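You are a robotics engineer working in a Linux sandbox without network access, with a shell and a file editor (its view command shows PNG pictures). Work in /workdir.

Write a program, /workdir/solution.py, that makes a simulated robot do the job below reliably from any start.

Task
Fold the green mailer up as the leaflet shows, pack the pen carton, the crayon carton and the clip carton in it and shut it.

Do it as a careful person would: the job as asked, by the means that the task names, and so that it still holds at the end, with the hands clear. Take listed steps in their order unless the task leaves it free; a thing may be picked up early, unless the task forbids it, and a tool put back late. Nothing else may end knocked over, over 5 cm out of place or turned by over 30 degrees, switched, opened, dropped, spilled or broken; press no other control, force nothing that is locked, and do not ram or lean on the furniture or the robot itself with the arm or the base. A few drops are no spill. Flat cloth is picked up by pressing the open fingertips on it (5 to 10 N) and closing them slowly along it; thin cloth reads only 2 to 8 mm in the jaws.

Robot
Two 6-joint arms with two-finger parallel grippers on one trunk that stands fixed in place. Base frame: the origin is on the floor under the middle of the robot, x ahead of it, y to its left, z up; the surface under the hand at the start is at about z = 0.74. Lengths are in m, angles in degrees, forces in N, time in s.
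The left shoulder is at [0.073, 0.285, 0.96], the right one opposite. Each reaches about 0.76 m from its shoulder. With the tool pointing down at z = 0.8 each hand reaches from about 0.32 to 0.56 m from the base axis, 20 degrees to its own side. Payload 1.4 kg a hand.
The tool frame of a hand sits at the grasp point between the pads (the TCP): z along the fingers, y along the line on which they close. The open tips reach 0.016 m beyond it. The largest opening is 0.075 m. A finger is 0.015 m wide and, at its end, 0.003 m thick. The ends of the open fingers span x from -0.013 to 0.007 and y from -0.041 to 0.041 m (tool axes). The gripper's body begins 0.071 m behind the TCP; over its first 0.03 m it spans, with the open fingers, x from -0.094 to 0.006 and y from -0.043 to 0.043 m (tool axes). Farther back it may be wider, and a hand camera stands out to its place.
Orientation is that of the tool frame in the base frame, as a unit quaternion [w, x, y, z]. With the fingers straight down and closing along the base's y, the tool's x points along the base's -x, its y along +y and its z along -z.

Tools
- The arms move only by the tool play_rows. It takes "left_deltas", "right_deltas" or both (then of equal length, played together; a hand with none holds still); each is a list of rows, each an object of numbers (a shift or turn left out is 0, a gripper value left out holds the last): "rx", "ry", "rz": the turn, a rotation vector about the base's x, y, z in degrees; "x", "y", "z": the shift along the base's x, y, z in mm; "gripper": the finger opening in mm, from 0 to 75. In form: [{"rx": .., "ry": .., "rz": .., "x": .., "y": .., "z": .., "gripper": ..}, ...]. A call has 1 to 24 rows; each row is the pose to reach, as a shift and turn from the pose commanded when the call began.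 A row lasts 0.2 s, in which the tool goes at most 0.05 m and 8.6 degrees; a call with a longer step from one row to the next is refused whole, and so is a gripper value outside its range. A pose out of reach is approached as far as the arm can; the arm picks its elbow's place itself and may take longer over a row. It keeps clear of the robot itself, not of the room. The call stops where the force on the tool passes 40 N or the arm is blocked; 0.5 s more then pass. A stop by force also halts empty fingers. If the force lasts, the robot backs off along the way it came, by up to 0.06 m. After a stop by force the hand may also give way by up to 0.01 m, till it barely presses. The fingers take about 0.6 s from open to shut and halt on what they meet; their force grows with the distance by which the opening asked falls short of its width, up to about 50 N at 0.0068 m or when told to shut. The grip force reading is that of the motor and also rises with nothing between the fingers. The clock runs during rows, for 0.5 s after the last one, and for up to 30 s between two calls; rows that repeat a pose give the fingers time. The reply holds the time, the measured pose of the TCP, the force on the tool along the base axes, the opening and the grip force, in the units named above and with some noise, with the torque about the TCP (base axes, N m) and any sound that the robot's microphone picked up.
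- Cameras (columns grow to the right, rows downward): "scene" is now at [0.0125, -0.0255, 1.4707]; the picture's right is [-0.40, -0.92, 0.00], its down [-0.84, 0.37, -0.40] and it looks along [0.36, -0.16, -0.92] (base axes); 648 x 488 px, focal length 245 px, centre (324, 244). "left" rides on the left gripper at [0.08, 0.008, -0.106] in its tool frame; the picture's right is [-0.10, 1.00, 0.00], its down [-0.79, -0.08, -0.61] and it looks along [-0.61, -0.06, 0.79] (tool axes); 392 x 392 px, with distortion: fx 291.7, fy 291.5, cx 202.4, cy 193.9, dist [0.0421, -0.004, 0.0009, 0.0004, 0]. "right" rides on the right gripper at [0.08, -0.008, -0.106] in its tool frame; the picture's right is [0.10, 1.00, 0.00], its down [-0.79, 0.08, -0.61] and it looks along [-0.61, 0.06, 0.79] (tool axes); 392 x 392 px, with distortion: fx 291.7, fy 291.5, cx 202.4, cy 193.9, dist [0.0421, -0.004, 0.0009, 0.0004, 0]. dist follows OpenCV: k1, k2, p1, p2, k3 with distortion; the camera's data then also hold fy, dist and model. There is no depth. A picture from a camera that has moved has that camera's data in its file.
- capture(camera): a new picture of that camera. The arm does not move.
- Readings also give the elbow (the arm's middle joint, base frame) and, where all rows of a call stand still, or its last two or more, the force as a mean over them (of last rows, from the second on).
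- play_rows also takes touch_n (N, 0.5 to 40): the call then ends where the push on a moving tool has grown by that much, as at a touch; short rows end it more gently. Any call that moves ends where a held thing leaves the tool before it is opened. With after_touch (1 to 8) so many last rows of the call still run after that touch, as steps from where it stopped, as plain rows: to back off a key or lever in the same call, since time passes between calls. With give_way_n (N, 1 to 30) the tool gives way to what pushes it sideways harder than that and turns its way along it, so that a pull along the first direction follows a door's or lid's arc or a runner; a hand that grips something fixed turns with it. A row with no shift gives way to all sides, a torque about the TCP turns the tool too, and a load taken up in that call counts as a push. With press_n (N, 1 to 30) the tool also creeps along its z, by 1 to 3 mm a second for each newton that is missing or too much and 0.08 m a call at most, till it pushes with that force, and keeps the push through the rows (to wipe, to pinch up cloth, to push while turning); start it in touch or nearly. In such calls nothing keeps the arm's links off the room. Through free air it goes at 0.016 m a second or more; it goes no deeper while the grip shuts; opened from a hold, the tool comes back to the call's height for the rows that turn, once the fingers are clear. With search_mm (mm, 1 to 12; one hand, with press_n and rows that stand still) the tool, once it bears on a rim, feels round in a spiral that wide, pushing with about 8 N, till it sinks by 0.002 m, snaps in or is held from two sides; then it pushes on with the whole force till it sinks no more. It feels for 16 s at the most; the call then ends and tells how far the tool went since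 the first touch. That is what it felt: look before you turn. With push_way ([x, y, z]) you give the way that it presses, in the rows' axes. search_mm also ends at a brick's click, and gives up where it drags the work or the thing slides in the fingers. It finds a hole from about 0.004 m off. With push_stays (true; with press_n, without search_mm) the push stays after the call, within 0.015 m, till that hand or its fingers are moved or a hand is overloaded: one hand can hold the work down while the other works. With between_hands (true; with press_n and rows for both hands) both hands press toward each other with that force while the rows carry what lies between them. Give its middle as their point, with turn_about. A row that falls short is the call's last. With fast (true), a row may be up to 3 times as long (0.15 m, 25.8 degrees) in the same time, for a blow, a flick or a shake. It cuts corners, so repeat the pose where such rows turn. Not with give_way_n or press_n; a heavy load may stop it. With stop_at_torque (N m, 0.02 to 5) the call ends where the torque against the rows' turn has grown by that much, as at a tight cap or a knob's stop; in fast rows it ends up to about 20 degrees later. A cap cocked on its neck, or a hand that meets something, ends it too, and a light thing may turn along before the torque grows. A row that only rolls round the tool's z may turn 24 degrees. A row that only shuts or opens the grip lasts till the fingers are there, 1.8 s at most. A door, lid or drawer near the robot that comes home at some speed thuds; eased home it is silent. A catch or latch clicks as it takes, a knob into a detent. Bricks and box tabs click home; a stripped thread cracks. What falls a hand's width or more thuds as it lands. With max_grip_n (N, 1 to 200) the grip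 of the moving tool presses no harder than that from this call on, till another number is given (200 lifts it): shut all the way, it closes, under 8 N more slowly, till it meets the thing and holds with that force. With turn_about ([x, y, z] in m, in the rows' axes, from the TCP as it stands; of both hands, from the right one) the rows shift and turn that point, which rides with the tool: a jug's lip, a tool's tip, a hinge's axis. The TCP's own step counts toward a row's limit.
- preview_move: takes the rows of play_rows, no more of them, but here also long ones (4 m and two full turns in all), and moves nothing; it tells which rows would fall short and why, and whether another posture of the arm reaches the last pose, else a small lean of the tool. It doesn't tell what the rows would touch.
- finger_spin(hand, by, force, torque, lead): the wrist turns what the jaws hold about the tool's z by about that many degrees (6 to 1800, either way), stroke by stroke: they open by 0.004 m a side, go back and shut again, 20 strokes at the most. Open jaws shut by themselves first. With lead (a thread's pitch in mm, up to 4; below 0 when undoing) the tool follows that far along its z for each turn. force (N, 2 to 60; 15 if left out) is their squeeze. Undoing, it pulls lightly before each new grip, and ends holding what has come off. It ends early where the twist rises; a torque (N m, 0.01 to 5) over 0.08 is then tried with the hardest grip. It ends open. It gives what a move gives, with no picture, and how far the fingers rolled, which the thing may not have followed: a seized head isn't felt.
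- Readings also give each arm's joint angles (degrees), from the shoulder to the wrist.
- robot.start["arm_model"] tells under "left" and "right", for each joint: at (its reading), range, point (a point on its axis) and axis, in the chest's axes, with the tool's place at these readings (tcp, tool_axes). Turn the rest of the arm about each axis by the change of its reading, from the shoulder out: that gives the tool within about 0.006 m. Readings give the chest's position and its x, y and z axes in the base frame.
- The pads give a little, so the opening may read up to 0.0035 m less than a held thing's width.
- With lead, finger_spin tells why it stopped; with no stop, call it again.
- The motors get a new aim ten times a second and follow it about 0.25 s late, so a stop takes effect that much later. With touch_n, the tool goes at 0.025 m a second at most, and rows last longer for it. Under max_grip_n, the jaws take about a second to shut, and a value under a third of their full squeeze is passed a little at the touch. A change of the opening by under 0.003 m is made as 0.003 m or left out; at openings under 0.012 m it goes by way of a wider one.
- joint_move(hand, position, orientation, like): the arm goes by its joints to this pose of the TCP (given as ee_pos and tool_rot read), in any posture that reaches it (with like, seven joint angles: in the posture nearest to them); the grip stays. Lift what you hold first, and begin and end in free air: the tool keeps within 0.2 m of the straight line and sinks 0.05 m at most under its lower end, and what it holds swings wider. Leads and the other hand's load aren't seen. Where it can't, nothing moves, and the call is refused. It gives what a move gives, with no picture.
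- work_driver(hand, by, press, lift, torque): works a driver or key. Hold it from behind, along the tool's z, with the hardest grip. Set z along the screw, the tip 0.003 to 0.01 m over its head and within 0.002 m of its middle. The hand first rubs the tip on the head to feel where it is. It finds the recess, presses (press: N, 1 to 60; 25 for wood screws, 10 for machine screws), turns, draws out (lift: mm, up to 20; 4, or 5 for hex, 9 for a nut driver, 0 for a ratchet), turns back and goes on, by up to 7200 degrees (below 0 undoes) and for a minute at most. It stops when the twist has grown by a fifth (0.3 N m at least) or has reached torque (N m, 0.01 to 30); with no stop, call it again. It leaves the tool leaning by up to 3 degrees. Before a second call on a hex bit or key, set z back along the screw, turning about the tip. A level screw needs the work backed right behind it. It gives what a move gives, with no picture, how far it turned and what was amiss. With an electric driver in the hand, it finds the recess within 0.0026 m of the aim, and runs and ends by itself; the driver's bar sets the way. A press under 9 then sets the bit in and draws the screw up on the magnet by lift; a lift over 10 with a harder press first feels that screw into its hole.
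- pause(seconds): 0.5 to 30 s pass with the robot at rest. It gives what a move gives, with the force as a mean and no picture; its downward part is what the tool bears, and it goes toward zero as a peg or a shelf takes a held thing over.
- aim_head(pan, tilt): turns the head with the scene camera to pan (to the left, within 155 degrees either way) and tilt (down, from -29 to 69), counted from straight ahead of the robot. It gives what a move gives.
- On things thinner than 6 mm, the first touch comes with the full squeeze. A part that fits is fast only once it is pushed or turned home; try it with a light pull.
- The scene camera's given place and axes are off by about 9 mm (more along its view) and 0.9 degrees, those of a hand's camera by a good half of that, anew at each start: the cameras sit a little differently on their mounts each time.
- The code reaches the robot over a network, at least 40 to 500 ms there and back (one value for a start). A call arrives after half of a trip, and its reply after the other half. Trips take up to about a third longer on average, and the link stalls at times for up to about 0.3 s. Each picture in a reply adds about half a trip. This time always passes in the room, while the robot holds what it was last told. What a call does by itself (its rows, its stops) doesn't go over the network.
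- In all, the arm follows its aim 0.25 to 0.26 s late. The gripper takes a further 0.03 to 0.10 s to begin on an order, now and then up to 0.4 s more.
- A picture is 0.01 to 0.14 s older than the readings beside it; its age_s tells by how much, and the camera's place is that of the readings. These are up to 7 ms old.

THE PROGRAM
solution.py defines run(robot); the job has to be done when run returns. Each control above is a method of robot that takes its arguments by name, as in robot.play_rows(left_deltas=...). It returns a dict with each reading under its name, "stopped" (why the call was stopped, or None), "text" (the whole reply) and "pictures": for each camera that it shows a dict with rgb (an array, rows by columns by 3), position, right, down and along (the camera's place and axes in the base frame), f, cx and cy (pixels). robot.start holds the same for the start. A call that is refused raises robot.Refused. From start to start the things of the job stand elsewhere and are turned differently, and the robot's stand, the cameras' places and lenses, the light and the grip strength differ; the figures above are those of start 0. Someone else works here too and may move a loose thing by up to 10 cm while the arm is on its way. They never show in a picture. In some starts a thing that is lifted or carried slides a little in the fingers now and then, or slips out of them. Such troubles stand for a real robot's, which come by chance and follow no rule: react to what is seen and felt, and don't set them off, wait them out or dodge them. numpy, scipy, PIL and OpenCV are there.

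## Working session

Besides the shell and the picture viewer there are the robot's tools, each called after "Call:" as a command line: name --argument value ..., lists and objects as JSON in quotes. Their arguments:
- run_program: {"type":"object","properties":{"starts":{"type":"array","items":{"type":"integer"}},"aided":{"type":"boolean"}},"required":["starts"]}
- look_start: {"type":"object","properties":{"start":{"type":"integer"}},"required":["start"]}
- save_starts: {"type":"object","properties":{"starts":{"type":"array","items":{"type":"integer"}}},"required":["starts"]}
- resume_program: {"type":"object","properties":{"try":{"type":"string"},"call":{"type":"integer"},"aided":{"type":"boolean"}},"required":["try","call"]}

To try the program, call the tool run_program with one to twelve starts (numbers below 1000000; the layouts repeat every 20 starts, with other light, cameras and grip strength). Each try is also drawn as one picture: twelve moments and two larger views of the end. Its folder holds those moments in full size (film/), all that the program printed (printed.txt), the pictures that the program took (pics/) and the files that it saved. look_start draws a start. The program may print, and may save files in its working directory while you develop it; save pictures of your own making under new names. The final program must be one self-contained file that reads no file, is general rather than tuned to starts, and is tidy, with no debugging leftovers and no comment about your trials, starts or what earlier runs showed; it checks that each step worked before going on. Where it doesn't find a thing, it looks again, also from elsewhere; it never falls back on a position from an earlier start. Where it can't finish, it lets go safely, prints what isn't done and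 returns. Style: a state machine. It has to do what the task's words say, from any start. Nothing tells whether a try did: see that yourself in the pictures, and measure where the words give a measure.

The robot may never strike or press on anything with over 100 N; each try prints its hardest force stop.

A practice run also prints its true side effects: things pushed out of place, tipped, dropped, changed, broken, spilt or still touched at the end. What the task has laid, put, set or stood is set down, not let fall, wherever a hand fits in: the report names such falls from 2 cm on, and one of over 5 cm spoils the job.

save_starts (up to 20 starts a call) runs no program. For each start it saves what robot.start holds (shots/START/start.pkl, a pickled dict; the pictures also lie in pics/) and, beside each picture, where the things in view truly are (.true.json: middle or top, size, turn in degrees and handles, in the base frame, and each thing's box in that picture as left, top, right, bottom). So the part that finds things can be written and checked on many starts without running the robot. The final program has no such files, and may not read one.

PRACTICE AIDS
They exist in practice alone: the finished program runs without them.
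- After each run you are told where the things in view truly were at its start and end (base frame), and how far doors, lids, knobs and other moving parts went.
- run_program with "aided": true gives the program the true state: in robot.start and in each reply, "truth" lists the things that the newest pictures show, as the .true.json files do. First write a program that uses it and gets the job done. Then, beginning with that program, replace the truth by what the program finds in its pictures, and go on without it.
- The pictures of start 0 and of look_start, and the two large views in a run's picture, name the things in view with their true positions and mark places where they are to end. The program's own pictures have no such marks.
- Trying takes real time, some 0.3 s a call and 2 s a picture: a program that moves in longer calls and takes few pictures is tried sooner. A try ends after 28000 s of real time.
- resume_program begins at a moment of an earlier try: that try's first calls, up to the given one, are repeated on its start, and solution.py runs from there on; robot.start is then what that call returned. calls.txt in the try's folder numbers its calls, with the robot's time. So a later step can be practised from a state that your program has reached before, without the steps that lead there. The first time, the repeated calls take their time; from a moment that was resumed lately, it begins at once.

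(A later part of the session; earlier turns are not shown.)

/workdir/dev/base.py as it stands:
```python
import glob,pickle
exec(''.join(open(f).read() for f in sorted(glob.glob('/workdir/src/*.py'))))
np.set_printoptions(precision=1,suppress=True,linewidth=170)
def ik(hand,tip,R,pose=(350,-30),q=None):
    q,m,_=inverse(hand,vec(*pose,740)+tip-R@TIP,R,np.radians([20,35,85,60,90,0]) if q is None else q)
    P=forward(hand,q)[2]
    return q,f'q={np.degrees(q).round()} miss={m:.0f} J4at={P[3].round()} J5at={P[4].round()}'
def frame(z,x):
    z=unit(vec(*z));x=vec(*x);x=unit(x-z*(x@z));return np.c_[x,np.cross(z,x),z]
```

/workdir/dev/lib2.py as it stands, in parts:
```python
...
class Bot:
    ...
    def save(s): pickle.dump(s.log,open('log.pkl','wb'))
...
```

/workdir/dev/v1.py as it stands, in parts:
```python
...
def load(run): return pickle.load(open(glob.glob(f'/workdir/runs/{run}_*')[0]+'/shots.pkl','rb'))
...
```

```bash
cd /workdir; cat dev/harness.py dev/mk2.py dev/full.py dev/stub.py dev/show.py
```

```text
import pickle
np.set_printoptions(precision=1,suppress=True,linewidth=170)
class Count:
    def __init__(s,r): s.r=r;s.n=0;s.start=r.start;s.Refused=r.Refused;s.truth={};s.log=[]
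    def __getattr__(s,k):
        def f(**kw):
            s.n+=1;r=getattr(s.r,k)(**kw)
            if k=='capture':
                for t in r.get('truth',[]): s.truth[t['name'].replace('green mailer ','')]=t
            elif k!='preview_move':
                s.truth={}
                odd={a:b for a,b in r.items() if a not in s.start and 'allow' not in a and 'mean' not in a and 'pressing' not in a and a not in('truth','stops so far','stopped','text','pictures')}
                if odd: print('  !!',s.n,str(odd)[:230])
            return r
        return f
AB=lambda n:''.join(w[0] for w in n.split()) if n!='lid' else 'lid'
class Dev(Job):
    states={};shots=[];verbose=True
    def ckpt(s,name):
        d={k:v for k,v in vars(s).items() if k not in('robot','sight','hands')}
        s.states[name]=pickle.dumps(dict(n=s.robot.n,sight=vars(s.sight),arms={h:vars(a) for h,a in s.hands.arms.items()},reply=dict(s.hands.reply,pictures=None,truth=None),job=d))
        pickle.dump(s.states,open('states.pkl','wb'))
    def picture(s,c):
        r=s.robot.capture(camera=c);p=r['pictures'][c];j=s.hands.joints()
        s.shots.append(dict(n=s.robot.n,name=c,pic=p,joints=j,truth=r.get('truth'),x=s.sight.x.copy(),cov=s.sight.cov.copy(),mount=s.sight.mount,grip={h:s.hands.opening(h) for h in HANDS}))
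        return s.sight.view(c,p,j,s.hands.opening(c) if c in HANDS else 0)
    def tr(s): return {n:t['now'] for n,t in s.robot.truth.items() if 'now' in t}
    def tline(s):
        b=s.robot.truth.get('green mailer')
        return ' '.join(f'{AB(n)}={a:.0f}' for n,a in sorted(s.tr().items()) if abs(a)>1.5)+(f" @{b['centre'][0]*1000:.0f},{b['centre'][1]*1000:.0f},{b['yaw']+90:.0f}"+(f" tilt{b['tilt']}" if b['tilt'] else '') if b else '')
    def note(s,tag,hand,finger=0,cams=None):
        if not s.verbose: return
        for c in cams or (hand,): s.picture(c)
        T=s.tr();o=' '.join(f'{AB(n)}={a:.0f}' for n,a in sorted(T.items()) if abs(a-s.seen.get(n,0))>2.5);b=s.robot.truth.get('green mailer')
        s.seen=dict(s.seen,**{n:a for n,a in T.items() if abs(a-s.seen.get(n,0))>2.5})
        print('   ',tag,o,f"@{b['centre'][0]*1000:.0f},{b['centre'][1]*1000:.0f},{b['yaw']+90:.0f}"+(f" tilt{b['tilt']}" if b['tilt'] else '') if b else '','|',hand[0],s.hands.tip(hand,finger).round().astype(int),'F',s.felt(hand).round().astype(int),f'g{s.hands.opening(hand):.0f}')
    def felt(s,hand):
        H=s.hands;q=read_joints(H.reply,hand);qc=inverse(hand,*H.arms[hand].cmd,q)[0];p,R,P,A=forward(hand,q)
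        w=1/(JOINT_DRAG*JOINT_STIFFNESS);J=np.cross(A,p+R@TIP-P)
        return H.frame()[1].T@np.linalg.lstsq(J*w[:,None],(qc-q)*JOINT_STIFFNESS*w,rcond=None)[0]
    def look(s,*guesses,**kw):
        import sys
        f=Job.look(s,*guesses,**kw);T=s.tr();E=s.sight.angles;b=s.robot.truth.get('green mailer')
        o=' '.join(f'{AB(n)}={T[n]:.0f}'+(f'~{E[n]:.0f}' if abs(T[n]-E[n])>3.5 else '') for n in sorted(T) if abs(T[n]-E[n])>3.5 or abs(T[n]-s.seen.get(n,0))>2.5)
        s.seen=dict(s.seen,**{n:a for n,a in T.items() if abs(a-s.seen.get(n,0))>2.5});P=s.sight.pose*[1,1,57.3]
        d=P-(b['centre'][0]*1000,b['centre'][1]*1000,b['yaw']+90) if b else P*0
        print(f'  L {sys._getframe(1).f_code.co_name}',o,f'@{P[0]:.0f},{P[1]:.0f},{P[2]:.0f} d{d[0]:.0f},{d[1]:.0f},{d[2]:.0f} {f:.2f}'+(f" tilt{b['tilt']}" if b and b['tilt'] else ''))
        return f
    seen={}
def run(robot):
    r=Count(robot)
    if STATE:
        d=pickle.loads(STATE);r.n=d['n'];r.start=d['reply']
        j=Dev.__new__(Dev);j.robot=r;j.sight=Sight.__new__(Sight);vars(j.sight).update(d['sight']);j.hands=Hands(r,j.sight);vars(j).update(d['job'])
        for h in HANDS: vars(j.hands.arms[h]).update(d['arms'][h])
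    else: j=Dev(r)
    try: job(j)
    except Trouble as e:
        import traceback;print('TROUBLE',e,[f.name for f in traceback.extract_tb(e.__traceback__)][3:])
        for c in ('scene','left','right'): j.picture(c)
        print(j.tline())
    finally: pickle.dump(j.shots,open('shots.pkl','wb'))

import sys,glob,pickle
a=sys.argv[1:]
src=''.join(open(f).read() for f in sorted(glob.glob('src/*.py'))+['dev/harness.py',f'dev/{a[0]}.py'])
st=None
if len(a)>1:
    run=glob.glob(f'runs/{a[1]}*')[0];st=pickle.load(open(run+'/states.pkl','rb'))[a[2]];print('resume',run.split('/')[1],pickle.loads(st)['n'])
open('solution.py','w').write(src+f'\nSTATE={st!r}\n')
def job(j):
    j.run()
exec(open('/workdir/dev/chk.py').read())
import sys,json,traceback
def where(): return '>'.join(f.name for f in traceback.extract_stack()[2:] if f.name not in('run','<module>','play','send','where','move','swing','report','sim','scan'))[-50:]
class FH(Hands):
    def __init__(s,robot,sight):
        Hands.__init__(s,robot,sight);s.q={h:a.q for h,a in s.arms.items()};s.g={h:75 for h in HANDS};s.msgs={};s.rows=0
    def joints(s): return dict(s.q)
    def tool(s,hand,planned=False): return Hands.tool(s,hand,True)
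    def opening(s,hand): return s.fake.get(hand,max(s.arms[hand].grip,4.5))
    fake={}
    def press(s,*a): pass
    def ease(s,h): pass
    def resync(s,h): pass
    def report(s,k,v):
        k=(where(),k);s.msgs[k]=min(v,s.msgs.get(k,1e9))
    def play(s,rows,options=None):
        free=traceback.extract_stack()[-2].name=='swing';n=len(next(iter(rows.values())));s.rows+=n;s.sounds.append('click')
        o,A=s.frame();fr=fold_frames(s.sight.angles)
        for i in range(n):
            for h in rows: s.q[h],s.g[h]=rows[h][i]
            sp={h:spheres(h,s.q[h]) for h in HANDS}
            gap=(np.linalg.norm(sp['left'][:,None]-sp['right'],axis=-1)-KO[:,4][:,None]-KO[:,4]).min()
            if gap<8: s.report('gap',gap)
            for h in rows:
                q=s.q[h];body=(np.maximum(sp[h][:,0]-163,sp[h][:,2]-842)-KO[:,4]).min()
                if body<8: s.report(h[0]+' robot',body)
                if np.degrees(q[2])<30: s.report(h[0]+' J3',np.degrees(q[2]))
                if free:
                    C,T=cloud(s.g[h]);p,R=forward(h,q)[:2];X=(p+C@R.T-o)@A
                    if X[:,2].min()<22: s.report(h[0]+' low',X[:,2].min())
                    for k,nm in enumerate(NAMES):
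                        L=(X-fr[nm][1])@fr[nm][0];c=np.clip(np.round(L[:,:2]*2+700),0,1399).astype(int)
                        d=np.hypot(DM[k][c[:,1],c[:,0]],np.maximum(np.abs(L[:,2]-1.5)-1.5,0))
                        if d.min()<8: s.report(f'{h[0]} {T[d.argmin()]}>{AB(nm)}',d.min())
class FJ(Job):
    def __init__(s,start,things):
        s.robot=s;s.start=start;s.n=0;s.sight=Sight(start);s.hands=FH(s,s.sight);Job_init(s);s.T=things
    def aim_head(s,**k): pass
    def note(s,*a): pass
    def ckpt(s,*a): pass
    def picture(s,c): return c
    def look(s,*g,**k):
        s.sight.expect(s.locked,1);s.sight.expect(g[0] if g else {},1);return 1
    def survey(s):
        t=s.T['green mailer'];s.sight.loosen((t['centre'][0]*1000,t['centre'][1]*1000,np.radians(t['yaw']+90)));s.home=s.sight.pose.copy()
        s.hands.swing(**{hand: s.over_table(hand, 270, 400, 200, 70, 0, 15) for hand in HANDS})
        s.sight.fit_fingertips=lambda *a:1;s.sight.fit=lambda *a:1
        s.C={n:Carton(vec(*s.T[n+' carton']['centre'])*1000,np.radians(s.T[n+' carton']['yaw']),CARTONS[n]) for n in CARTONS}
        if len(sys.argv)>2: s.C['pen'].centre[:2]+=eval(sys.argv[2])
    def draw_near(s,hand,c):
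        Job.draw_near(s,hand,c);o,A=s.hands.frame();c.centre[:2]=(o+A@s.hands.tip(hand))[:2]
    def pick_up(s,hand,grasp,width):
        s.hands.fake={hand:width};Job.pick_up(s,hand,grasp,width)
    def pack(s,n):
        Job.pack(s,n);s.hands.fake={}
def Job_init(s):
    import inspect
    s.home,s.locked,s.packed=None,{},[];s.tries=__import__('collections').Counter()
_print=print
def sim(k):
    global find_carton,print
    things={}
    for f in glob.glob(f'/workdir/shots/{k}/pics/*.true.json'):
        for t in json.load(open(f))['things']: things[t['name']]=t
    j=FJ(pickle.load(open(f'/workdir/shots/{k}/start.pkl','rb')),things);log=[]
    find_carton=lambda v,n,level=0:j.C[n]
    print=lambda *a:log.append(' '.join(map(str,a)))
    try: j.run()
    except Trouble as e: _print('TROUBLE',e,[f.name for f in traceback.extract_tb(e.__traceback__)][2:])
    print=_print
    print('==',k,'rows',j.hands.rows,'drawn',sum(l.endswith('True') for l in log),[l for l in log if 'rouble' in l or 'not done' in l.lower()][:3])
    w={}
    for (a,b),v in j.hands.msgs.items(): w.setdefault(a,[]).append(f'{b}:{v:.0f}')
    for a,b in w.items():
        if (a,str(b)) not in SEEN: print('  ',a,' '.join(b))
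        SEEN.add((a,str(b)))
SEEN=set()
for k in eval(sys.argv[1]): sim(k)
import sys,glob,json
from PIL import Image,ImageDraw
# show.py [run] [first] [last] : contact sheet of a run's pictures, scene cropped about the mailer
runs=sorted(glob.glob('runs/*'),key=lambda s:int(s.split('/')[1].split('_')[0]))
a=sys.argv[1:]
run=runs[-1] if not a or a[0]=='-' else glob.glob(f'runs/{a[0]}_*')[0]
fs=[f for f in sorted(glob.glob(run+'/pics/*.png')) if '/000_' not in f]
if len(a)>1: fs=eval('fs['+a[1]+']') if ':' in a[1] else [fs[int(i)] for i in a[1].split(',')]
import numpy as np
S=int(a[2]) if len(a)>2 else 440
cols=min(len(fs),max(1,1800//S));ims=[]
for f in fs:
    im=Image.open(f).convert('RGB')
    if im.width==im.height: im=im.rotate(180)
    else:
        c=json.load(open(f.replace('.png','.json')));X=np.array([0.37,0,0.8])-c['position'];z=X@c['along']
        u=c['cx']+c['f']*(X@c['right'])/z;v=c['cy']+c['f']*(X@c['down'])/z;r=c['f']*0.36
        im=im.crop((int(u-r),int(v-r),int(u+r),int(v+r)))
    im=im.resize((S,S),Image.LANCZOS);ImageDraw.Draw(im).text((3,3),f.split('/')[-1],fill=(255,0,0));ims.append(im)
W=Image.new('RGB',(cols*S,((len(ims)+cols-1)//cols)*S))
for j,im in enumerate(ims): W.paste(im,((j%cols)*S,(j//cols)*S))
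W.save('v/a.png');print(run,len(fs))
```

```bash
cd /workdir; cat runs/095_start1012/printed.txt | cut -c1-200; ls runs/095_start1012
```

```text
## survey 0
shares [100. 100.  96.  97. 100.  94.  97.] [-0.3  0.2  0.9  3.2  1.2  2.1  0.4 -0.6  0.9  1.9  0.2  1.5]
  L inspect  @326,-73,-7 d-13,3,1 0.97
## crease walls 29
  L inspect  @344,-49,-4 d-14,4,1 0.96
  L hold  @346,-51,-4 d-14,3,1 0.94
  L free_wing  @348,-51,-4 d-14,4,1 0.96
    landed  @363,-56,-5 | r [ 194 -161    2] F [ 0  1 -4] g60
    slid  @363,-56,-5 | r [ 193 -153    2] F [ 0  3 -4] g60
    engaged  @363,-56,-5 | r [ 193 -151    2] F [ 0  7 -4] g61
    peeled rlw=41 @364,-56,-5 | r [ 195 -135   44] F [ 0  7 -1] g61
  L free_wing rlw=16 @351,-52,-4 d-13,4,1 0.94
    under rlw=25 @364,-56,-5 | r [ 173 -107    4] F [ 1  2 -1] g21
  L hold  @347,-49,-3 d-12,5,0 0.94
    up bw=8 fw=60 lid=3 @331,-52,-3 tilt60 | r [  34 -106  207] F [-1  3  0] g21
  L hold bw=16 fw=21 rlw=34 @348,-52,-2 d-13,4,1 0.81
    up bw=104 rlw=13 @361,-56,-3 | r [  24 -107  110] F [-1  5 -4] g20
  L lift_back bw=45 rlw=18 @347,-52,-2 d-14,4,1 0.87
      a121/119+0.0 bw=123 lid=-10 tf=-4 @363,-55,-1 | r [ 27 -57  66] F [-5  0 -3] g0
      a132/132+-0.6 bw=133 lid=-24 @363,-55,-1 | r [ 16 -57  57] F [-7  1 -6] g0
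      a136/140+-0.9 bw=136 lid=-28 rbe=-3 @363,-55,-1 | r [ 13 -57  53] F [-7  1 -7] g0
  L inspect  @347,-48,-1 d-14,5,1 0.87
## front wall 123
  L inspect rbe=1 @371,-40,-0 d-14,5,1 0.82
  L inspect  @376,-38,0 d-14,6,1 0.83
  L hold bw=61 lid=-10 @377,-38,0 d-13,6,1 0.80
    engaged  @390,-44,-1 | r [-116  -60   10] F [ 3  1 -4] g50
    up fw=66 @399,-49,4 | r [-66 -70  56] F [3 0 1] g38
  L flatten_front bw=62~68 lid=-10~-14 @389,-42,5 d-10,7,1 0.77
  L flatten_front bw=62~66 fw=120 lid=-10~-15 @389,-43,6 d-13,6,1 0.75
    over fw=140 lfe=-10 rfe=-10 @405,-48,8 | r [ -7 -61  41] F [  9   0 -12] g33
    flat fw=143 lfe=-16 rfe=-16 @405,-48,8 | r [ -5 -61  39] F [ 5 -2 -6] g33
    eased fw=139 lfe=-10 rfe=-10 @406,-49,8 | r [  5 -57  52] F [0 0 0] g33
  L flatten_front bw=62~66 fw=127~81 lfe=-3 lid=-10~-15 rfe=-3 @394,-43,9 d-12,6,1 0.80
  L inspect  @388,-41,9 d-13,6,1 0.83
## ears 185
    gripped fw=83 @387,-40,-1 tilt1 | l [-67  61  46] F [ 0  1 -5] g2
  L grip_front  @374,-34,-0 d-13,6,1 0.84 tilt1
    in rfe=78 @393,-32,1 | r [ -32 -103   54] F [ 1  3 -2] g58
    round rfe=162 @393,-32,1 | r [-49 -75  50] F [-1  2 -1] g58
    pinched rfe=172 @389,-35,-1 | r [-61 -76  53] F [-1 -2 -7] g5
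  L fold_ear  @376,-30,0 d-13,5,1 0.84
  L state_ears  @375,-29,1 d-13,6,1 0.78
    in lfe=94 @389,-36,-1 | l [-30 100  56] F [ 0 -2 -1] g58
    round lfe=157 @389,-36,0 | l [-51  72  51] F [-1 -2 -2] g58
    pinched lfe=172 @387,-35,0 | l [-64  75  51] F [-1  3 -4] g6
  L fold_ear rfe=172~178 @373,-29,1 d-14,6,1 0.89
  L state_ears lfe=99 rfe=172~181 @373,-29,1 d-13,6,0 0.88
    astride  @385,-35,1 | l [113  86  57] F [ 0 -3 -1] g60
    gripped bw=81 lbe=-5 @386,-36,1 | l [62 84 50] F [ 2 -2 -6] g2
  L state_ears lbe=-2 rfe=104 @370,-28,-1 d-12,5,1 0.95
    in bw=84 lbe=2 rbe=85 @377,-31,-5 | r [  30 -105   53] F [0 3 0] g58
    round rbe=156 @381,-33,-3 | r [ 46 -76  52] F [1 2 0] g58
    pinched lid=-13 rbe=172 rlw=14 @382,-34,-2 | r [ 59 -78  51] F [ 1 -1 -5] g5
  L fold_ear rlw=14~19 @370,-28,-1 d-12,6,1 0.91
  L state_ears lbe=-1 rlw=14~20 @372,-29,-2 d-13,5,1 0.94
    in lbe=64 @379,-38,1 | l [ 34 108  53] F [ 0 -5 -1] g58
    round lbe=149 @385,-42,-1 | l [48 80 52] F [ 3 -4 -1] g58
    pinched lbe=172 @386,-41,-2 | l [59 78 52] F [ 1  1 -4] g4
  L fold_ear rlw=14~19 @373,-36,-1 d-13,5,1 0.96
  L state_ears rbe=104 @374,-36,-1 d-13,5,1 0.92
## right side 259
  L state_right_side bw=81 @380,-39,1 d-13,6,1 0.94
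    rocked  @402,-44,1 tilt3 | r [  -9 -269   14] F [0 1 0] g0
    under riw=6 row=7 rwt=6 @408,-36,1 | r [  -3 -238   25] F [1 2 0] g0
    up row=89 @407,-37,1 | r [  -5 -101  108] F [ 1  2 -2] g25
  L look_at_side bw=89 @393,-32,1 d-13,7,0 0.92
  L fold_side riw=12 rwt=68 @393,-33,1 d-13,6,0 0.88
    95 riw=16 rwt=82 @406,-39,1 | r [ -7 -53  75] F [ 2  1 -5] g59
    115 rfe=100 riw=44 rwt=73 @406,-39,1 | r [ -3 -45  56] F [-1 -1 -2] g59
    140 rbe=96 rfe=93 riw=61 rwt=85 @406,-39,1 | r [ -5 -60  28] F [ 0 -1 -1] g48
    160 rbe=91 rfe=90 riw=75 @406,-40,1 | r [ -6 -76  14] F [ 2 -1 -5] g32
    172 riw=100 rwt=72 @406,-40,1 | r [ -5 -88  13] F [ 4  0 -9] g18
    180 riw=109 @406,-40,1 | r [ -6 -96  14] F [ 4  1 -7] g8
  !! 288 {'heard': 'click, click'}
    wiggled fw=88 riw=96 rwt=84 @405,-40,0 | r [  -8 -100   12] F [-1 -1 -5] g9
    seated riw=90 rwt=90 @405,-41,1 | r [   4 -101   17] F [  6   1 -12] g16
  L state_right_side  @392,-35,1 d-13,6,0 0.87
  L state_right_side lbe=104 @394,-35,1 d-13,6,1 0.89
## left side 297
  L state_left_side  @383,-81,1 d-12,5,1 0.86
    rocked  @392,-89,0 tilt3 | l [-12 269  13] F [ 1 -1 -1] g0
    under liw=5 low=9 lwt=5 @394,-93,-1 | l [ -1 236  26] F [ 1 -2  0] g0
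    up low=89 @395,-93,-2 | l [ -3 102 109] F [ 1 -3 -2] g24
  L look_at_side  @383,-85,-1 d-12,8,1 0.76
  L fold_side liw=12 lwt=64~68 @383,-86,-1 d-12,7,1 0.76
    95 lwt=90 @395,-93,-1 | l [-8 51 74] F [ 1 -1 -4] g59
    115 liw=26 @395,-93,-1 | l [-4 45 58] F [ 0  1 -3] g56
    140 lbe=94 lfe=94 liw=50 lwt=99 @395,-93,-1 | l [-4 60 28] F [-1  1  0] g48
    160 liw=62 @395,-93,-1 | l [-4 72 17] F [ 2  1 -5] g32
    172 liw=96 lwt=75 @396,-93,-2 | l [-4 83 17] F [ 3  0 -7] g20
    180 lbe=90 lfe=90 liw=102 lwt=79 @396,-94,-2 | l [-3 92 16] F [ 2 -1 -4] g8
  !! 325 {'heard': 'click, click'}
    wiggled liw=97 lwt=83 @396,-94,-2 | l [-5 95 15] F [ 0  1 -4] g9
    seated liw=90 lwt=90 @396,-93,-2 | l [ 4 98 19] F [ 4 -1 -9] g15
  L state_left_side  @384,-87,-1 d-12,6,1 0.87
  L state_left_side  @367,-79,-0 d-13,6,2 0.84 tilt1
  L inspect  @367,-78,-1 d-12,7,0 0.75
## pack 337
  L seek tf=-1 @367,-77,-1 d-12,8,0 0.88
  carton pen [511.5 105.7 748. ] 85.0744760494545 [150.  45.  16.] True
    drawn  @379,-85,-1 | l [143 338  16] F [ 1  2 -3] g0
## pack 351
  L seek  @367,-77,-1 d-12,8,0 0.89
  carton pen [510.9 198.4 748. ] 86.21193463594469 [150.  45.  16.] False
  close [513.3 200.7 748. ] 85.15075926602258
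    gripped  @379,-85,-1 | l [140 281   3] F [ 0  0 -1] g44
    over  @379,-85,-1 | l [ -3   0 101] F [0 0 1] g44
    down  @379,-85,-1 | l [-5  2  9] F [ 1  0 -4] g44
  inside (array([-5.7, -2.5, 11. ]), np.float64(90.14945482711175))
## pack 374
  L seek  @362,-78,-0 d-12,7,1 0.80
  carton crayon [381.9 280.5 748. ] 98.97100745373652 [95. 52. 16.] False
  close [381. 284. 748.] 100.1290974059967
    gripped  @374,-85,-1 | l [ 15 362   3] F [ 0  0 -2] g51
    over  @374,-85,-1 | l [ -4   1 101] F [0 0 2] g51
    down  @374,-85,-1 | l [-5  1 28] F [ 1 -1 -5] g51
  inside (array([-5.4, -3.8, 27. ]), np.float64(90.73161722296305))
## pack 397
  L seek lid=-10 @357,-77,-0 d-13,7,1 0.83
  carton clip [ 375.4 -423.9  749. ] 96.42744576495517 [62. 40. 18.] False
  close [ 373.4 -427.6  749. ] 94.77746399523498
    gripped  @370,-84,-1 | r [  15 -350    2] F [0 0 0] g40
    over  @370,-84,-1 | r [ -3   0 100] F [0 0 1] g40
    down  @370,-84,-1 | r [-5 -1 38] F [ 0  0 -3] g40
  inside None
## pack 420
  L inspect  @357,-78,0 d-13,6,1 0.71
## flaps 424
    gripped lid=-8 @394,-44,-4 | l [ 68  79 132] F [ 1  1 -3] g2
  L grip_lid  @382,-38,-3 d-12,6,1 0.82
    rolled tf=95 @397,-43,-3 | r [ 41 -65 187] F [ 1  2 -2] g2
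  L bend_tuck tf=50 @385,-36,-2 d-12,7,1 0.85
      a66/65+0.0 tf=74 @396,-42,-3 | r [ 29 -22 211] F [-1  0 -2] g50
      a85/84+-0.4 tf=91 @396,-42,-4 | r [ 23 -23 195] F [ 0  1 -4] g50
      a105/103+-0.9 tf=110 @396,-42,-4 | r [ 23 -24 178] F [ 0  0 -3] g50
      a122/123+-1.5 tf=126 @396,-42,-4 | r [ 28 -24 165] F [ 1  1 -3] g50
  L press_tuck tf=68~63 @383,-35,-3 d-13,7,1 0.86
    in rlw=88 @394,-40,-7 | r [ 16 -96 144] F [1 4 0] g72
    round rlw=150 @395,-41,-6 | r [ 42 -63 141] F [2 2 0] g56
    pinched rlw=165 @395,-41,-6 | r [ 58 -59 135] F [-1  0  0] g14
  L state_flaps rlw=92 tf=67~63 @382,-35,-5 d-13,6,1 0.87
    regrip tf=63 @395,-41,-6 | r [ 48 -66 202] F [ 0  1 -4] g2
  L change_to_tuck tf=63~59 @383,-36,-5 d-12,6,1 0.81
    in llw=93 @388,-38,-4 | l [ 14  95 144] F [ 0 -2  0] g72
    round llw=156 @388,-39,-4 | l [ 41  63 143] F [ 1 -2 -1] g56
    pinched llw=169 lid=-10 @388,-40,-4 | l [ 55  59 135] F [ 1 -1  0] g14
  L state_flaps llw=95 tf=65~60 @375,-34,-3 d-13,6,1 0.86
    tipped lid=26 @384,-47,-2 tilt3 | r [-30 -65 184] F [ 0  1 -6] g3
  L inspect lid=10 tf=66 @368,-36,-3 d-12,6,1 0.76
## shut 498
  L tuck_in lid=17 tf=84~80 @368,-36,-3 d-12,6,1 0.73
  L tuck_in tf=97 @368,-36,-3 d-12,6,1 0.74
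  L tuck_in lid=21 tf=112~107 @368,-36,-3 d-12,6,1 0.77
  L tuck_in lid=26 tf=115 @368,-36,-2 d-12,6,1 0.80
  L tuck_in lid=36~32 @368,-36,-2 d-12,6,1 0.81
  L tuck_in lid=42 @369,-34,2 d-12,7,1 0.80
  L tuck_in lid=52 @370,-32,4 d-13,9,1 0.71
  L tuck_in lid=62 tf=107~115 @375,-32,7 d-13,8,1 0.71
  L tuck_in lid=67 @375,-32,7 d-13,8,1 0.78
  L press_lid lid=86 tf=94 @374,-31,7 d-13,8,1 0.81
  L press_lid lid=91 tf=88 @374,-31,7 d-13,8,1 0.87
  L inspect  @373,-31,7 d-14,7,1 0.79
## done 529
calls.txt
film
film.png
pics
printed.txt
shots.pkl
solution.py
states.pkl
```

```bash
cd /workdir; tail -22 runs/095_start1003/printed.txt | cut -c1-260; echo ======; tail -52 runs/095_start1008/printed.txt | cut -c1-200; du -sh runs; df -h /workdir | tail -1
```

```text
    peeled rlw=43 @362,5,3 | r [ 192 -133   48] F [ 0  7 -2] g60
  L free_wing rlw=18 @366,10,4 d4,5,1 0.81
    under rlw=25 @362,5,3 | r [ 173 -108    3] F [ 0  2 -1] g21
  L hold  @363,12,5 d4,5,1 0.80
    up bw=8 fw=59 lid=3 @332,5,4 tilt59 | r [  35 -108  206] F [-1  3  0] g21
  L hold bw=15 fw=20 rlw=35 @364,8,5 d3,5,1 0.81
    up bw=103 rlw=13 @361,3,4 | r [  24 -110  109] F [-2  5 -3] g19
  L lift_back bw=46 rlw=19 @364,8,5 d2,5,1 0.85
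      a121/119+0.0 bw=121 lid=-9 tf=-3 @363,4,5 | r [ 26 -58  66] F [-5  1 -3] g0
      a130/132+-0.6 bw=129 lid=-19 tf=-6 @363,4,5 | r [ 17 -58  60] F [-7  1 -5] g0
      a137/140+-0.6 bw=136 lid=-28 @363,4,5 | r [ 12 -58  53] F [-7  1 -6] g0
  L inspect  @362,11,6 d2,5,2 0.82
## front wall 110
  L inspect  @375,10,4 d3,6,1 0.88
  L hold bw=58 lid=-10 @376,10,4 d3,6,1 0.97
    engaged  @373,4,3 | r [-119  -61    9] F [ 2  0 -1] g50
    up fw=66 @382,-1,8 | r [-67 -70  55] F [4 1 1] g38
  L flatten_front bw=59~63 fw=66~70 lid=-9~-14 @387,5,9 d5,6,1 0.92
  L flatten_front bw=59~63 fw=126 lid=-9~-15 rlw=19~23 @391,3,12 d3,6,2 0.84
  !! 137 {'stopped in row 2 (left hand)': 'the force on the tool passed its limit at 40 N (the readings are from after the stop); the commanded pose is now the measured one'}
TROUBLE a move was broken off: stopped in row 2 (left hand): the force on the tool passed its limit at 40 N (the readings are from after the stop); the commanded pose is now the measured one ['state_front_wall', 'flatten_front', 'move', 'play', 'send']
bw=58 fw=131 lid=-9 rlw=19 @394,-2,13
======
    engaged  @372,-47,2 | r [ 193 -150    4] F [ 0  7 -4] g60
    peeled rlw=40 @372,-47,2 | r [ 193 -135   45] F [-1  7  0] g60
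  L free_wing rlw=16 @365,-35,4 d-7,12,2 0.94
    under rlw=23 @372,-47,2 | r [ 174 -111    5] F [ 1  3 -2] g21
  L hold  @362,-32,5 d-6,12,2 0.92
    up bw=8 fw=58 lid=3 rlw=26 @341,-45,3 tilt58 | r [  36 -108  204] F [-1  3  0] g21
  L hold bw=15 fw=20 rlw=34 @362,-33,5 d-6,11,2 0.78
    up bw=102 rlw=15 @368,-44,3 | r [  26 -111  108] F [-2  4 -2] g19
  L lift_back bw=43 @361,-33,5 d-7,11,2 0.87
      a121/119+0.0 bw=122 lid=-10 rlw=18 tf=-3 @370,-43,5 | r [ 26 -58  67] F [-5  1 -3] g0
      a130/132+-0.6 bw=131 lid=-22 tf=-6 @370,-43,5 | r [ 17 -58  59] F [-7  1 -6] g0
      a136/140+-0.6 bw=136 lbe=-3 lid=-29 rbe=-3 @370,-43,5 | r [ 12 -58  54] F [-7  1 -7] g0
  L inspect  @358,-28,6 d-8,12,2 0.88
## front wall 122
  L inspect  @374,-31,3 d-8,13,2 0.93
  L hold bw=59 lid=-10 rbe=1 @375,-31,3 d-7,13,2 0.97
    engaged fw=23 @382,-44,1 | r [-119  -60   10] F [ 3  0 -4] g50
    up fw=70 @390,-48,5 | r [-65 -69  57] F [ 5  1 -2] g38
  L flatten_front  @383,-35,7 d-7,13,2 0.85
  L flatten_front fw=124~128 lid=-10~-15 @389,-37,10 d-6,13,2 0.82
    over fw=142 lfe=-14 rfe=-14 @395,-50,8 | r [-10 -61  40] F [  8   0 -10] g36
    flat fw=158 lfe=-65 rfe=-65 @396,-50,8 | r [ -3 -62  26] F [-5 -6  6] g35
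    eased fw=150 lfe=-46 rfe=-46 @396,-50,8 | r [  2 -64  39] F [0 0 0] g35
  L flatten_front bw=59~63 fw=126~82 lfe=-32~-12 lid=-10~-14 rfe=-32~-9 @390,-37,10 d-6,13,2 0.79
  L inspect lfe=-32~-26 rfe=-32~-18 @386,-35,10 d-7,13,2 0.76
## ears 175
    gripped fw=83 @385,-43,-2 | l [-67  63  44] F [ 0  1 -6] g2
  L grip_front rfe=-32~-19 @378,-30,-0 d-7,13,2 0.85
    in rfe=92 @386,-41,-1 | r [ -32 -102   55] F [ 1  3 -2] g58
    round rfe=157 @386,-41,-2 | r [-51 -73  51] F [-1  3 -3] g58
    pinched rfe=172 @386,-42,-2 | r [-62 -77  52] F [ 0 -1 -8] g6
  L fold_ear  @379,-30,0 d-7,12,2 0.91
  L state_ears bw=57~61 @378,-29,1 d-7,13,2 0.88
    in lfe=95 @385,-42,-1 | l [-27  99  58] F [ 0 -3 -2] g58
    round lfe=149 @385,-42,-1 | l [-50  71  50] F [-1 -1 -2] g58
    pinched lfe=172 @385,-42,-1 | l [-66  77  49] F [ 0  3 -4] g6
  L fold_ear  @378,-30,1 d-7,12,2 0.94
  L state_ears lfe=97 rfe=172~176 @378,-30,2 d-6,12,2 0.93
    astride  @384,-42,0 | l [109  86  51] F [ 0 -2  0] g60
    gripped bw=82 @386,-43,-1 | l [62 85 49] F [ 2 -2 -6] g2
  L state_ears rfe=104 @376,-29,-0 d-7,13,2 0.94
    in lbe=2 rbe=91 @377,-41,-5 | r [  30 -106   53] F [1 4 0] g58
    round rbe=151 @381,-42,-3 | r [ 44 -77  53] F [ 1  3 -1] g58
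    pinched lbe=-1 lid=-14 rbe=172 rlw=16 @384,-42,-3 | r [ 61 -79  51] F [ 1 -1 -5] g6
  L fold_ear rlw=16~19 @377,-30,-1 d-7,12,2 0.96
  L state_ears rlw=15~19 @379,-31,-1 d-7,12,2 0.97
    in bw=86 lbe=64 @379,-47,0 | l [ 34 107  52] F [ 0 -4 -1] g58
    round lbe=44 @387,-56,-2 | l [59 89 48] F [-1 -6 -1] g58
    pinched  @388,-56,-2 | l [62 88 32] F [-1  0 -1] g0
  L fold_ear lbe=42~172 rlw=15~19 @382,-43,-0 d-6,13,2 0.89
TROUBLE the left back ear is not between the fingers ['state_ears', 'fold_ear']
bw=86 lbe=42 lfe=97 lid=-12 rbe=172 rfe=103 rlw=15 @388,-56,-2
2.2G	runs
/dev/vda        252G  3.6G   78G   5% /
```

```bash
cd /workdir; ls runs/095_start1012/pics | grep png | awk '{print NR-4": "$0}' | sed -n 52,72p | tr '\n' ' '; ls runs/095_start1003/pics | grep png | tail -8; cat dev/chk.py; cat dev/v1.py
```

```text
48: 167_right.png 49: 174_scene.png 50: 178_right.png 51: 180_scene.png 52: 181_scene.png 53: 183_scene.png 54: 185_scene.png 55: 187_scene.png 56: 191_scene.png 57: 196_scene.png 58: 197_right.png 59: 208_scene.png 60: 209_left.png 61: 210_right.png 62: 216_scene.png 63: 217_scene.png 64: 221_scene.png 65: 223_scene.png 66: 226_scene.png 67: 227_scene.png 68: 229_scene.png 147_scene.png
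151_right.png
153_scene.png
154_scene.png
156_scene.png
158_scene.png
159_left.png
160_right.png
exec(open('/workdir/dev/base.py').read())
KO=np.load('/workdir/dev/ko.npy')
KN='tip f1 f2 corner corner rail root motor cam stalk J5m l5 J4 fore fore elbow'.split()
def frames(hand,q):
    s=-SIDE[hand];local=vec([0,0,s],[0,1,0],[0,1,0],[0,1,0],[s,0,0],[0,0,s]);R,t=np.eye(3),vec(60,-300*s,960);F=[]
    for at,axis,angle in zip(JOINT_AT,local,q-JOINT_ZERO):
        p=R@at+t;R=R@spin(axis*angle);t=p-R@at;F.append((R,p))
    F.append((R,R@TCP_AT+t));return F
def spheres(h,q):
    F=frames(h,q);return np.array([F[int(k[0])][0]@k[1:4]+F[int(k[0])][1] for k in KO])
def cloud(w):
    P=[];T=[]
    for s in (-1,1):
        for d in np.arange(0,97,4.):
            xm=max(-7-.8*d,-73)
            for x in np.linspace(xm,7,2+int((7-xm)/6)):
                for y in (max(0,.25*(d-50)),3+.28*d*(1-.5*(7-x)/(7-xm))): P.append((x,s*(w/2+y),16-d));T.append('f%+d'%s if d>14 else 'tip%+d'%s)
    for x in np.linspace(-94,6,11):
        for y in np.linspace(-43,43,9):
            for z in (-71,-100): P.append((x,y,z));T.append('body')
    for s in (-1,1):
        for x in (-60,-30,5): P.append((x,s*(w/2+32),-108));T.append('root')
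    for a in np.radians(np.arange(0,360,30)):
        for z in (-115,-135,-160): P.append((-44+33*np.cos(a),33*np.sin(a),z));T.append('motor')
    for x in (66,94):
        for y in (-22,22):
            for z in (-100,-125): P.append((x,y,z));T.append('cam')
    for x in (20,40,60): P.append((x,0,-120));T.append('cam')
    return np.array(P),np.array(T)
from scipy.ndimage import distance_transform_edt
DM=[distance_transform_edt(PANEL_MAP!=i)/2 for i in range(len(NAMES))]
AB=lambda n:''.join(w[0] for w in n.split()) if n not in('lid','base') else n
def fake(pose):
    H=Hands.__new__(Hands);S=Sight.__new__(Sight);S.x=np.zeros(60);S.x[S.POSE]=pose[0],pose[1],np.radians(pose[2]);H.sight=S;return H
def check(tag,angles,pose=(380,-30,0),near=12,**goals):
    H=fake(pose);o,A=H.frame();sp={};out=f'{tag}:';fr=fold_frames(angles)
    for h,g in goals.items():
        try: q=H.posture(h,g)
        except Trouble as e: out+=f' [{h[0]} IK {str(e)[-36:]}]';continue
        pt=TIP+vec(0,g.finger*g.grip/2,0);p,R,P,Ax=forward(h,q);J=np.cross(Ax,p+R@pt-P)
        qc=q+J@(A@g.force)/JOINT_STIFFNESS;sp[h]=[spheres(h,q),spheres(h,qc)]
        lim=np.degrees(np.minimum(np.minimum(q,qc)-JOINT_MIN,JOINT_MAX-np.maximum(q,qc)));lim[2]=min(lim[2],np.degrees(q[2])-35)
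        body=min(np.maximum(s[:,0]-163,s[:,2]-842).__sub__(KO[:,4]).min() for s in sp[h])
        C,T=cloud(g.grip);X=(p+C@R.T-o)@A;hits={}
        for i,n in enumerate(NAMES):
            L=(X-fr[n][1])@fr[n][0];c=np.clip(np.round(L[:,:2]*2+700),0,1399).astype(int)
            d=np.hypot(DM[i][c[:,1],c[:,0]],np.maximum(np.abs(L[:,2]-1.5)-1.5,0))
            if abs(fr[n][0][2,2])>.999 and fr[n][1][2]<1: continue
            for part in set(T):
                m=d[T==part].min()
                if m<near: hits[f'{part}>{AB(n)}']=m
        low={part:X[T==part,2].min() for part in('cam','body','root','motor')};lp=min(low,key=low.get)
        out+=f' [{h[0]}'+(f' J{lim.argmin()+1}lim{lim.min():.0f}' if lim.min()<12 else '')+(f' robot{body:.0f}' if body<40 else '')+(f' {lp}z{low[lp]:.0f}' if low[lp]<35 else '')+''.join(f' {k}:{v:.0f}' for k,v in sorted(hits.items()))+']'
    if len(sp)==2:
        gs=[(np.linalg.norm(a[:,None]-b,axis=-1)-KO[:,4][:,None]-KO[:,4]).min() for a in sp['left'] for b in sp['right']]
        out+=f' gap {gs[0]:.0f}/{min(gs):.0f}'
        a,b=sp['left'][np.argmin(gs)//2],sp['right'][np.argmin(gs)%2];k=(np.linalg.norm(a[:,None]-b,axis=-1)-KO[:,4][:,None]-KO[:,4]).argmin();out+=f' ({KN[k//len(KO)]}-{KN[k%len(KO)]})'
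    print(out)
exec(open('/workdir/dev/base.py').read())
import sys,time
AB=lambda n:''.join(w[0] for w in n.split()) if n!='lid' else 'lid'
def load(run): return pickle.load(open(glob.glob(f'/workdir/runs/{run}_*')[0]+'/shots.pkl','rb'))
def sight(sh):
    S=Sight.__new__(Sight);S.x=sh['x'].copy();S.cov=sh['cov'].copy();S.mount=sh['mount'];return S
def view(S,sh): return S.view(sh['name'],sh['pic'],sh['joints'],sh['grip'].get(sh['name'],0))
def truth(sh): return {t['name'].replace('green mailer ',''):t['now'] for t in sh['truth'] or [] if 'now' in t}
def tpose(sh):
    for t in sh['truth'] or []:
        if t['name']=='green mailer': return vec(t['centre'][0]*1000,t['centre'][1]*1000,t['yaw']+90)
def draw(S,V,size=600):
    from PIL import Image,ImageDraw
    out=[]
    for v in V:
        S.place(v);v.mask=S.hidden(v);sh=S.shape();P=v.project(sh.edges()[0]);im=np.uint8(np.clip(v.rgb*(1-.3*v.mask[...,None])+v.mask[...,None]*vec(50,0,50),0,255))
        if v.name=='scene':
            c=v.project(vec(*S.pose[:2],790)).astype(int);r=85;im=im[c[1]-r:c[1]+r,c[0]-r:c[0]+r];P=P-(c-r)
        k=size/im.shape[0];im=Image.fromarray(im).resize((size,size),Image.LANCZOS);d=ImageDraw.Draw(im)
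        for p in (P+.5)*k: d.point(tuple(p),fill=(255,0,0));d.point((p[0]+1,p[1]),fill=(255,0,0))
        out.append(im)
    return out
def sheet(ims,cols=3):
    from PIL import Image
    s=ims[0].width;W=Image.new('RGB',(s*min(cols,len(ims)),s*((len(ims)+cols-1)//cols)))
    for i,im in enumerate(ims): W.paste(im,(i%cols*s,i//cols*s))
    W.save('/workdir/v/a.png')
```

```bash
cd /workdir; cat > dev/pic.py <<'E'
import sys,glob,json,numpy as np
from PIL import Image,ImageDraw
# pic.py size run:name[,name..] ... : contact sheet of pictures by number, scene cropped about the mailer
S=int(sys.argv[1]);fs=[]
for a in sys.argv[2:]:
    r,ns=a.split(':');run=glob.glob(f'runs/{r}*')[0]
    for n in ns.split(','): fs+=glob.glob(f'{run}/pics/{int(n):03d}_*.png')
cols=min(len(fs),max(1,1800//S));ims=[]
for f in fs:
    im=Image.open(f).convert('RGB')
    if im.width==im.height: im=im.rotate(180)
    else:
        c=json.load(open(f.replace('.png','.json')));X=np.array([0.37,-0.03,0.8])-c['position'];z=X@c['along']
        u=c['cx']+c['f']*(X@c['right'])/z;v=c['cy']+c['f']*(X@c['down'])/z;r=c['f']*0.36
        im=im.crop((int(u-r),int(v-r),int(u+r),int(v+r)))
    im=im.resize((S,S),Image.LANCZOS);ImageDraw.Draw(im).text((3,3),f.split('/')[1][-4:]+' '+f.split('/')[-1],fill=(255,0,0));ims.append(im)
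W=Image.new('RGB',(cols*S,((len(ims)+cols-1)//cols)*S))
for j,im in enumerate(ims): W.paste(im,((j%cols)*S,(j//cols)*S))
W.save('v/a.png')
E
python3 dev/pic.py 560 095_start1012:196,197 095_start1003:158,159,160
```

```text
(no output)
```

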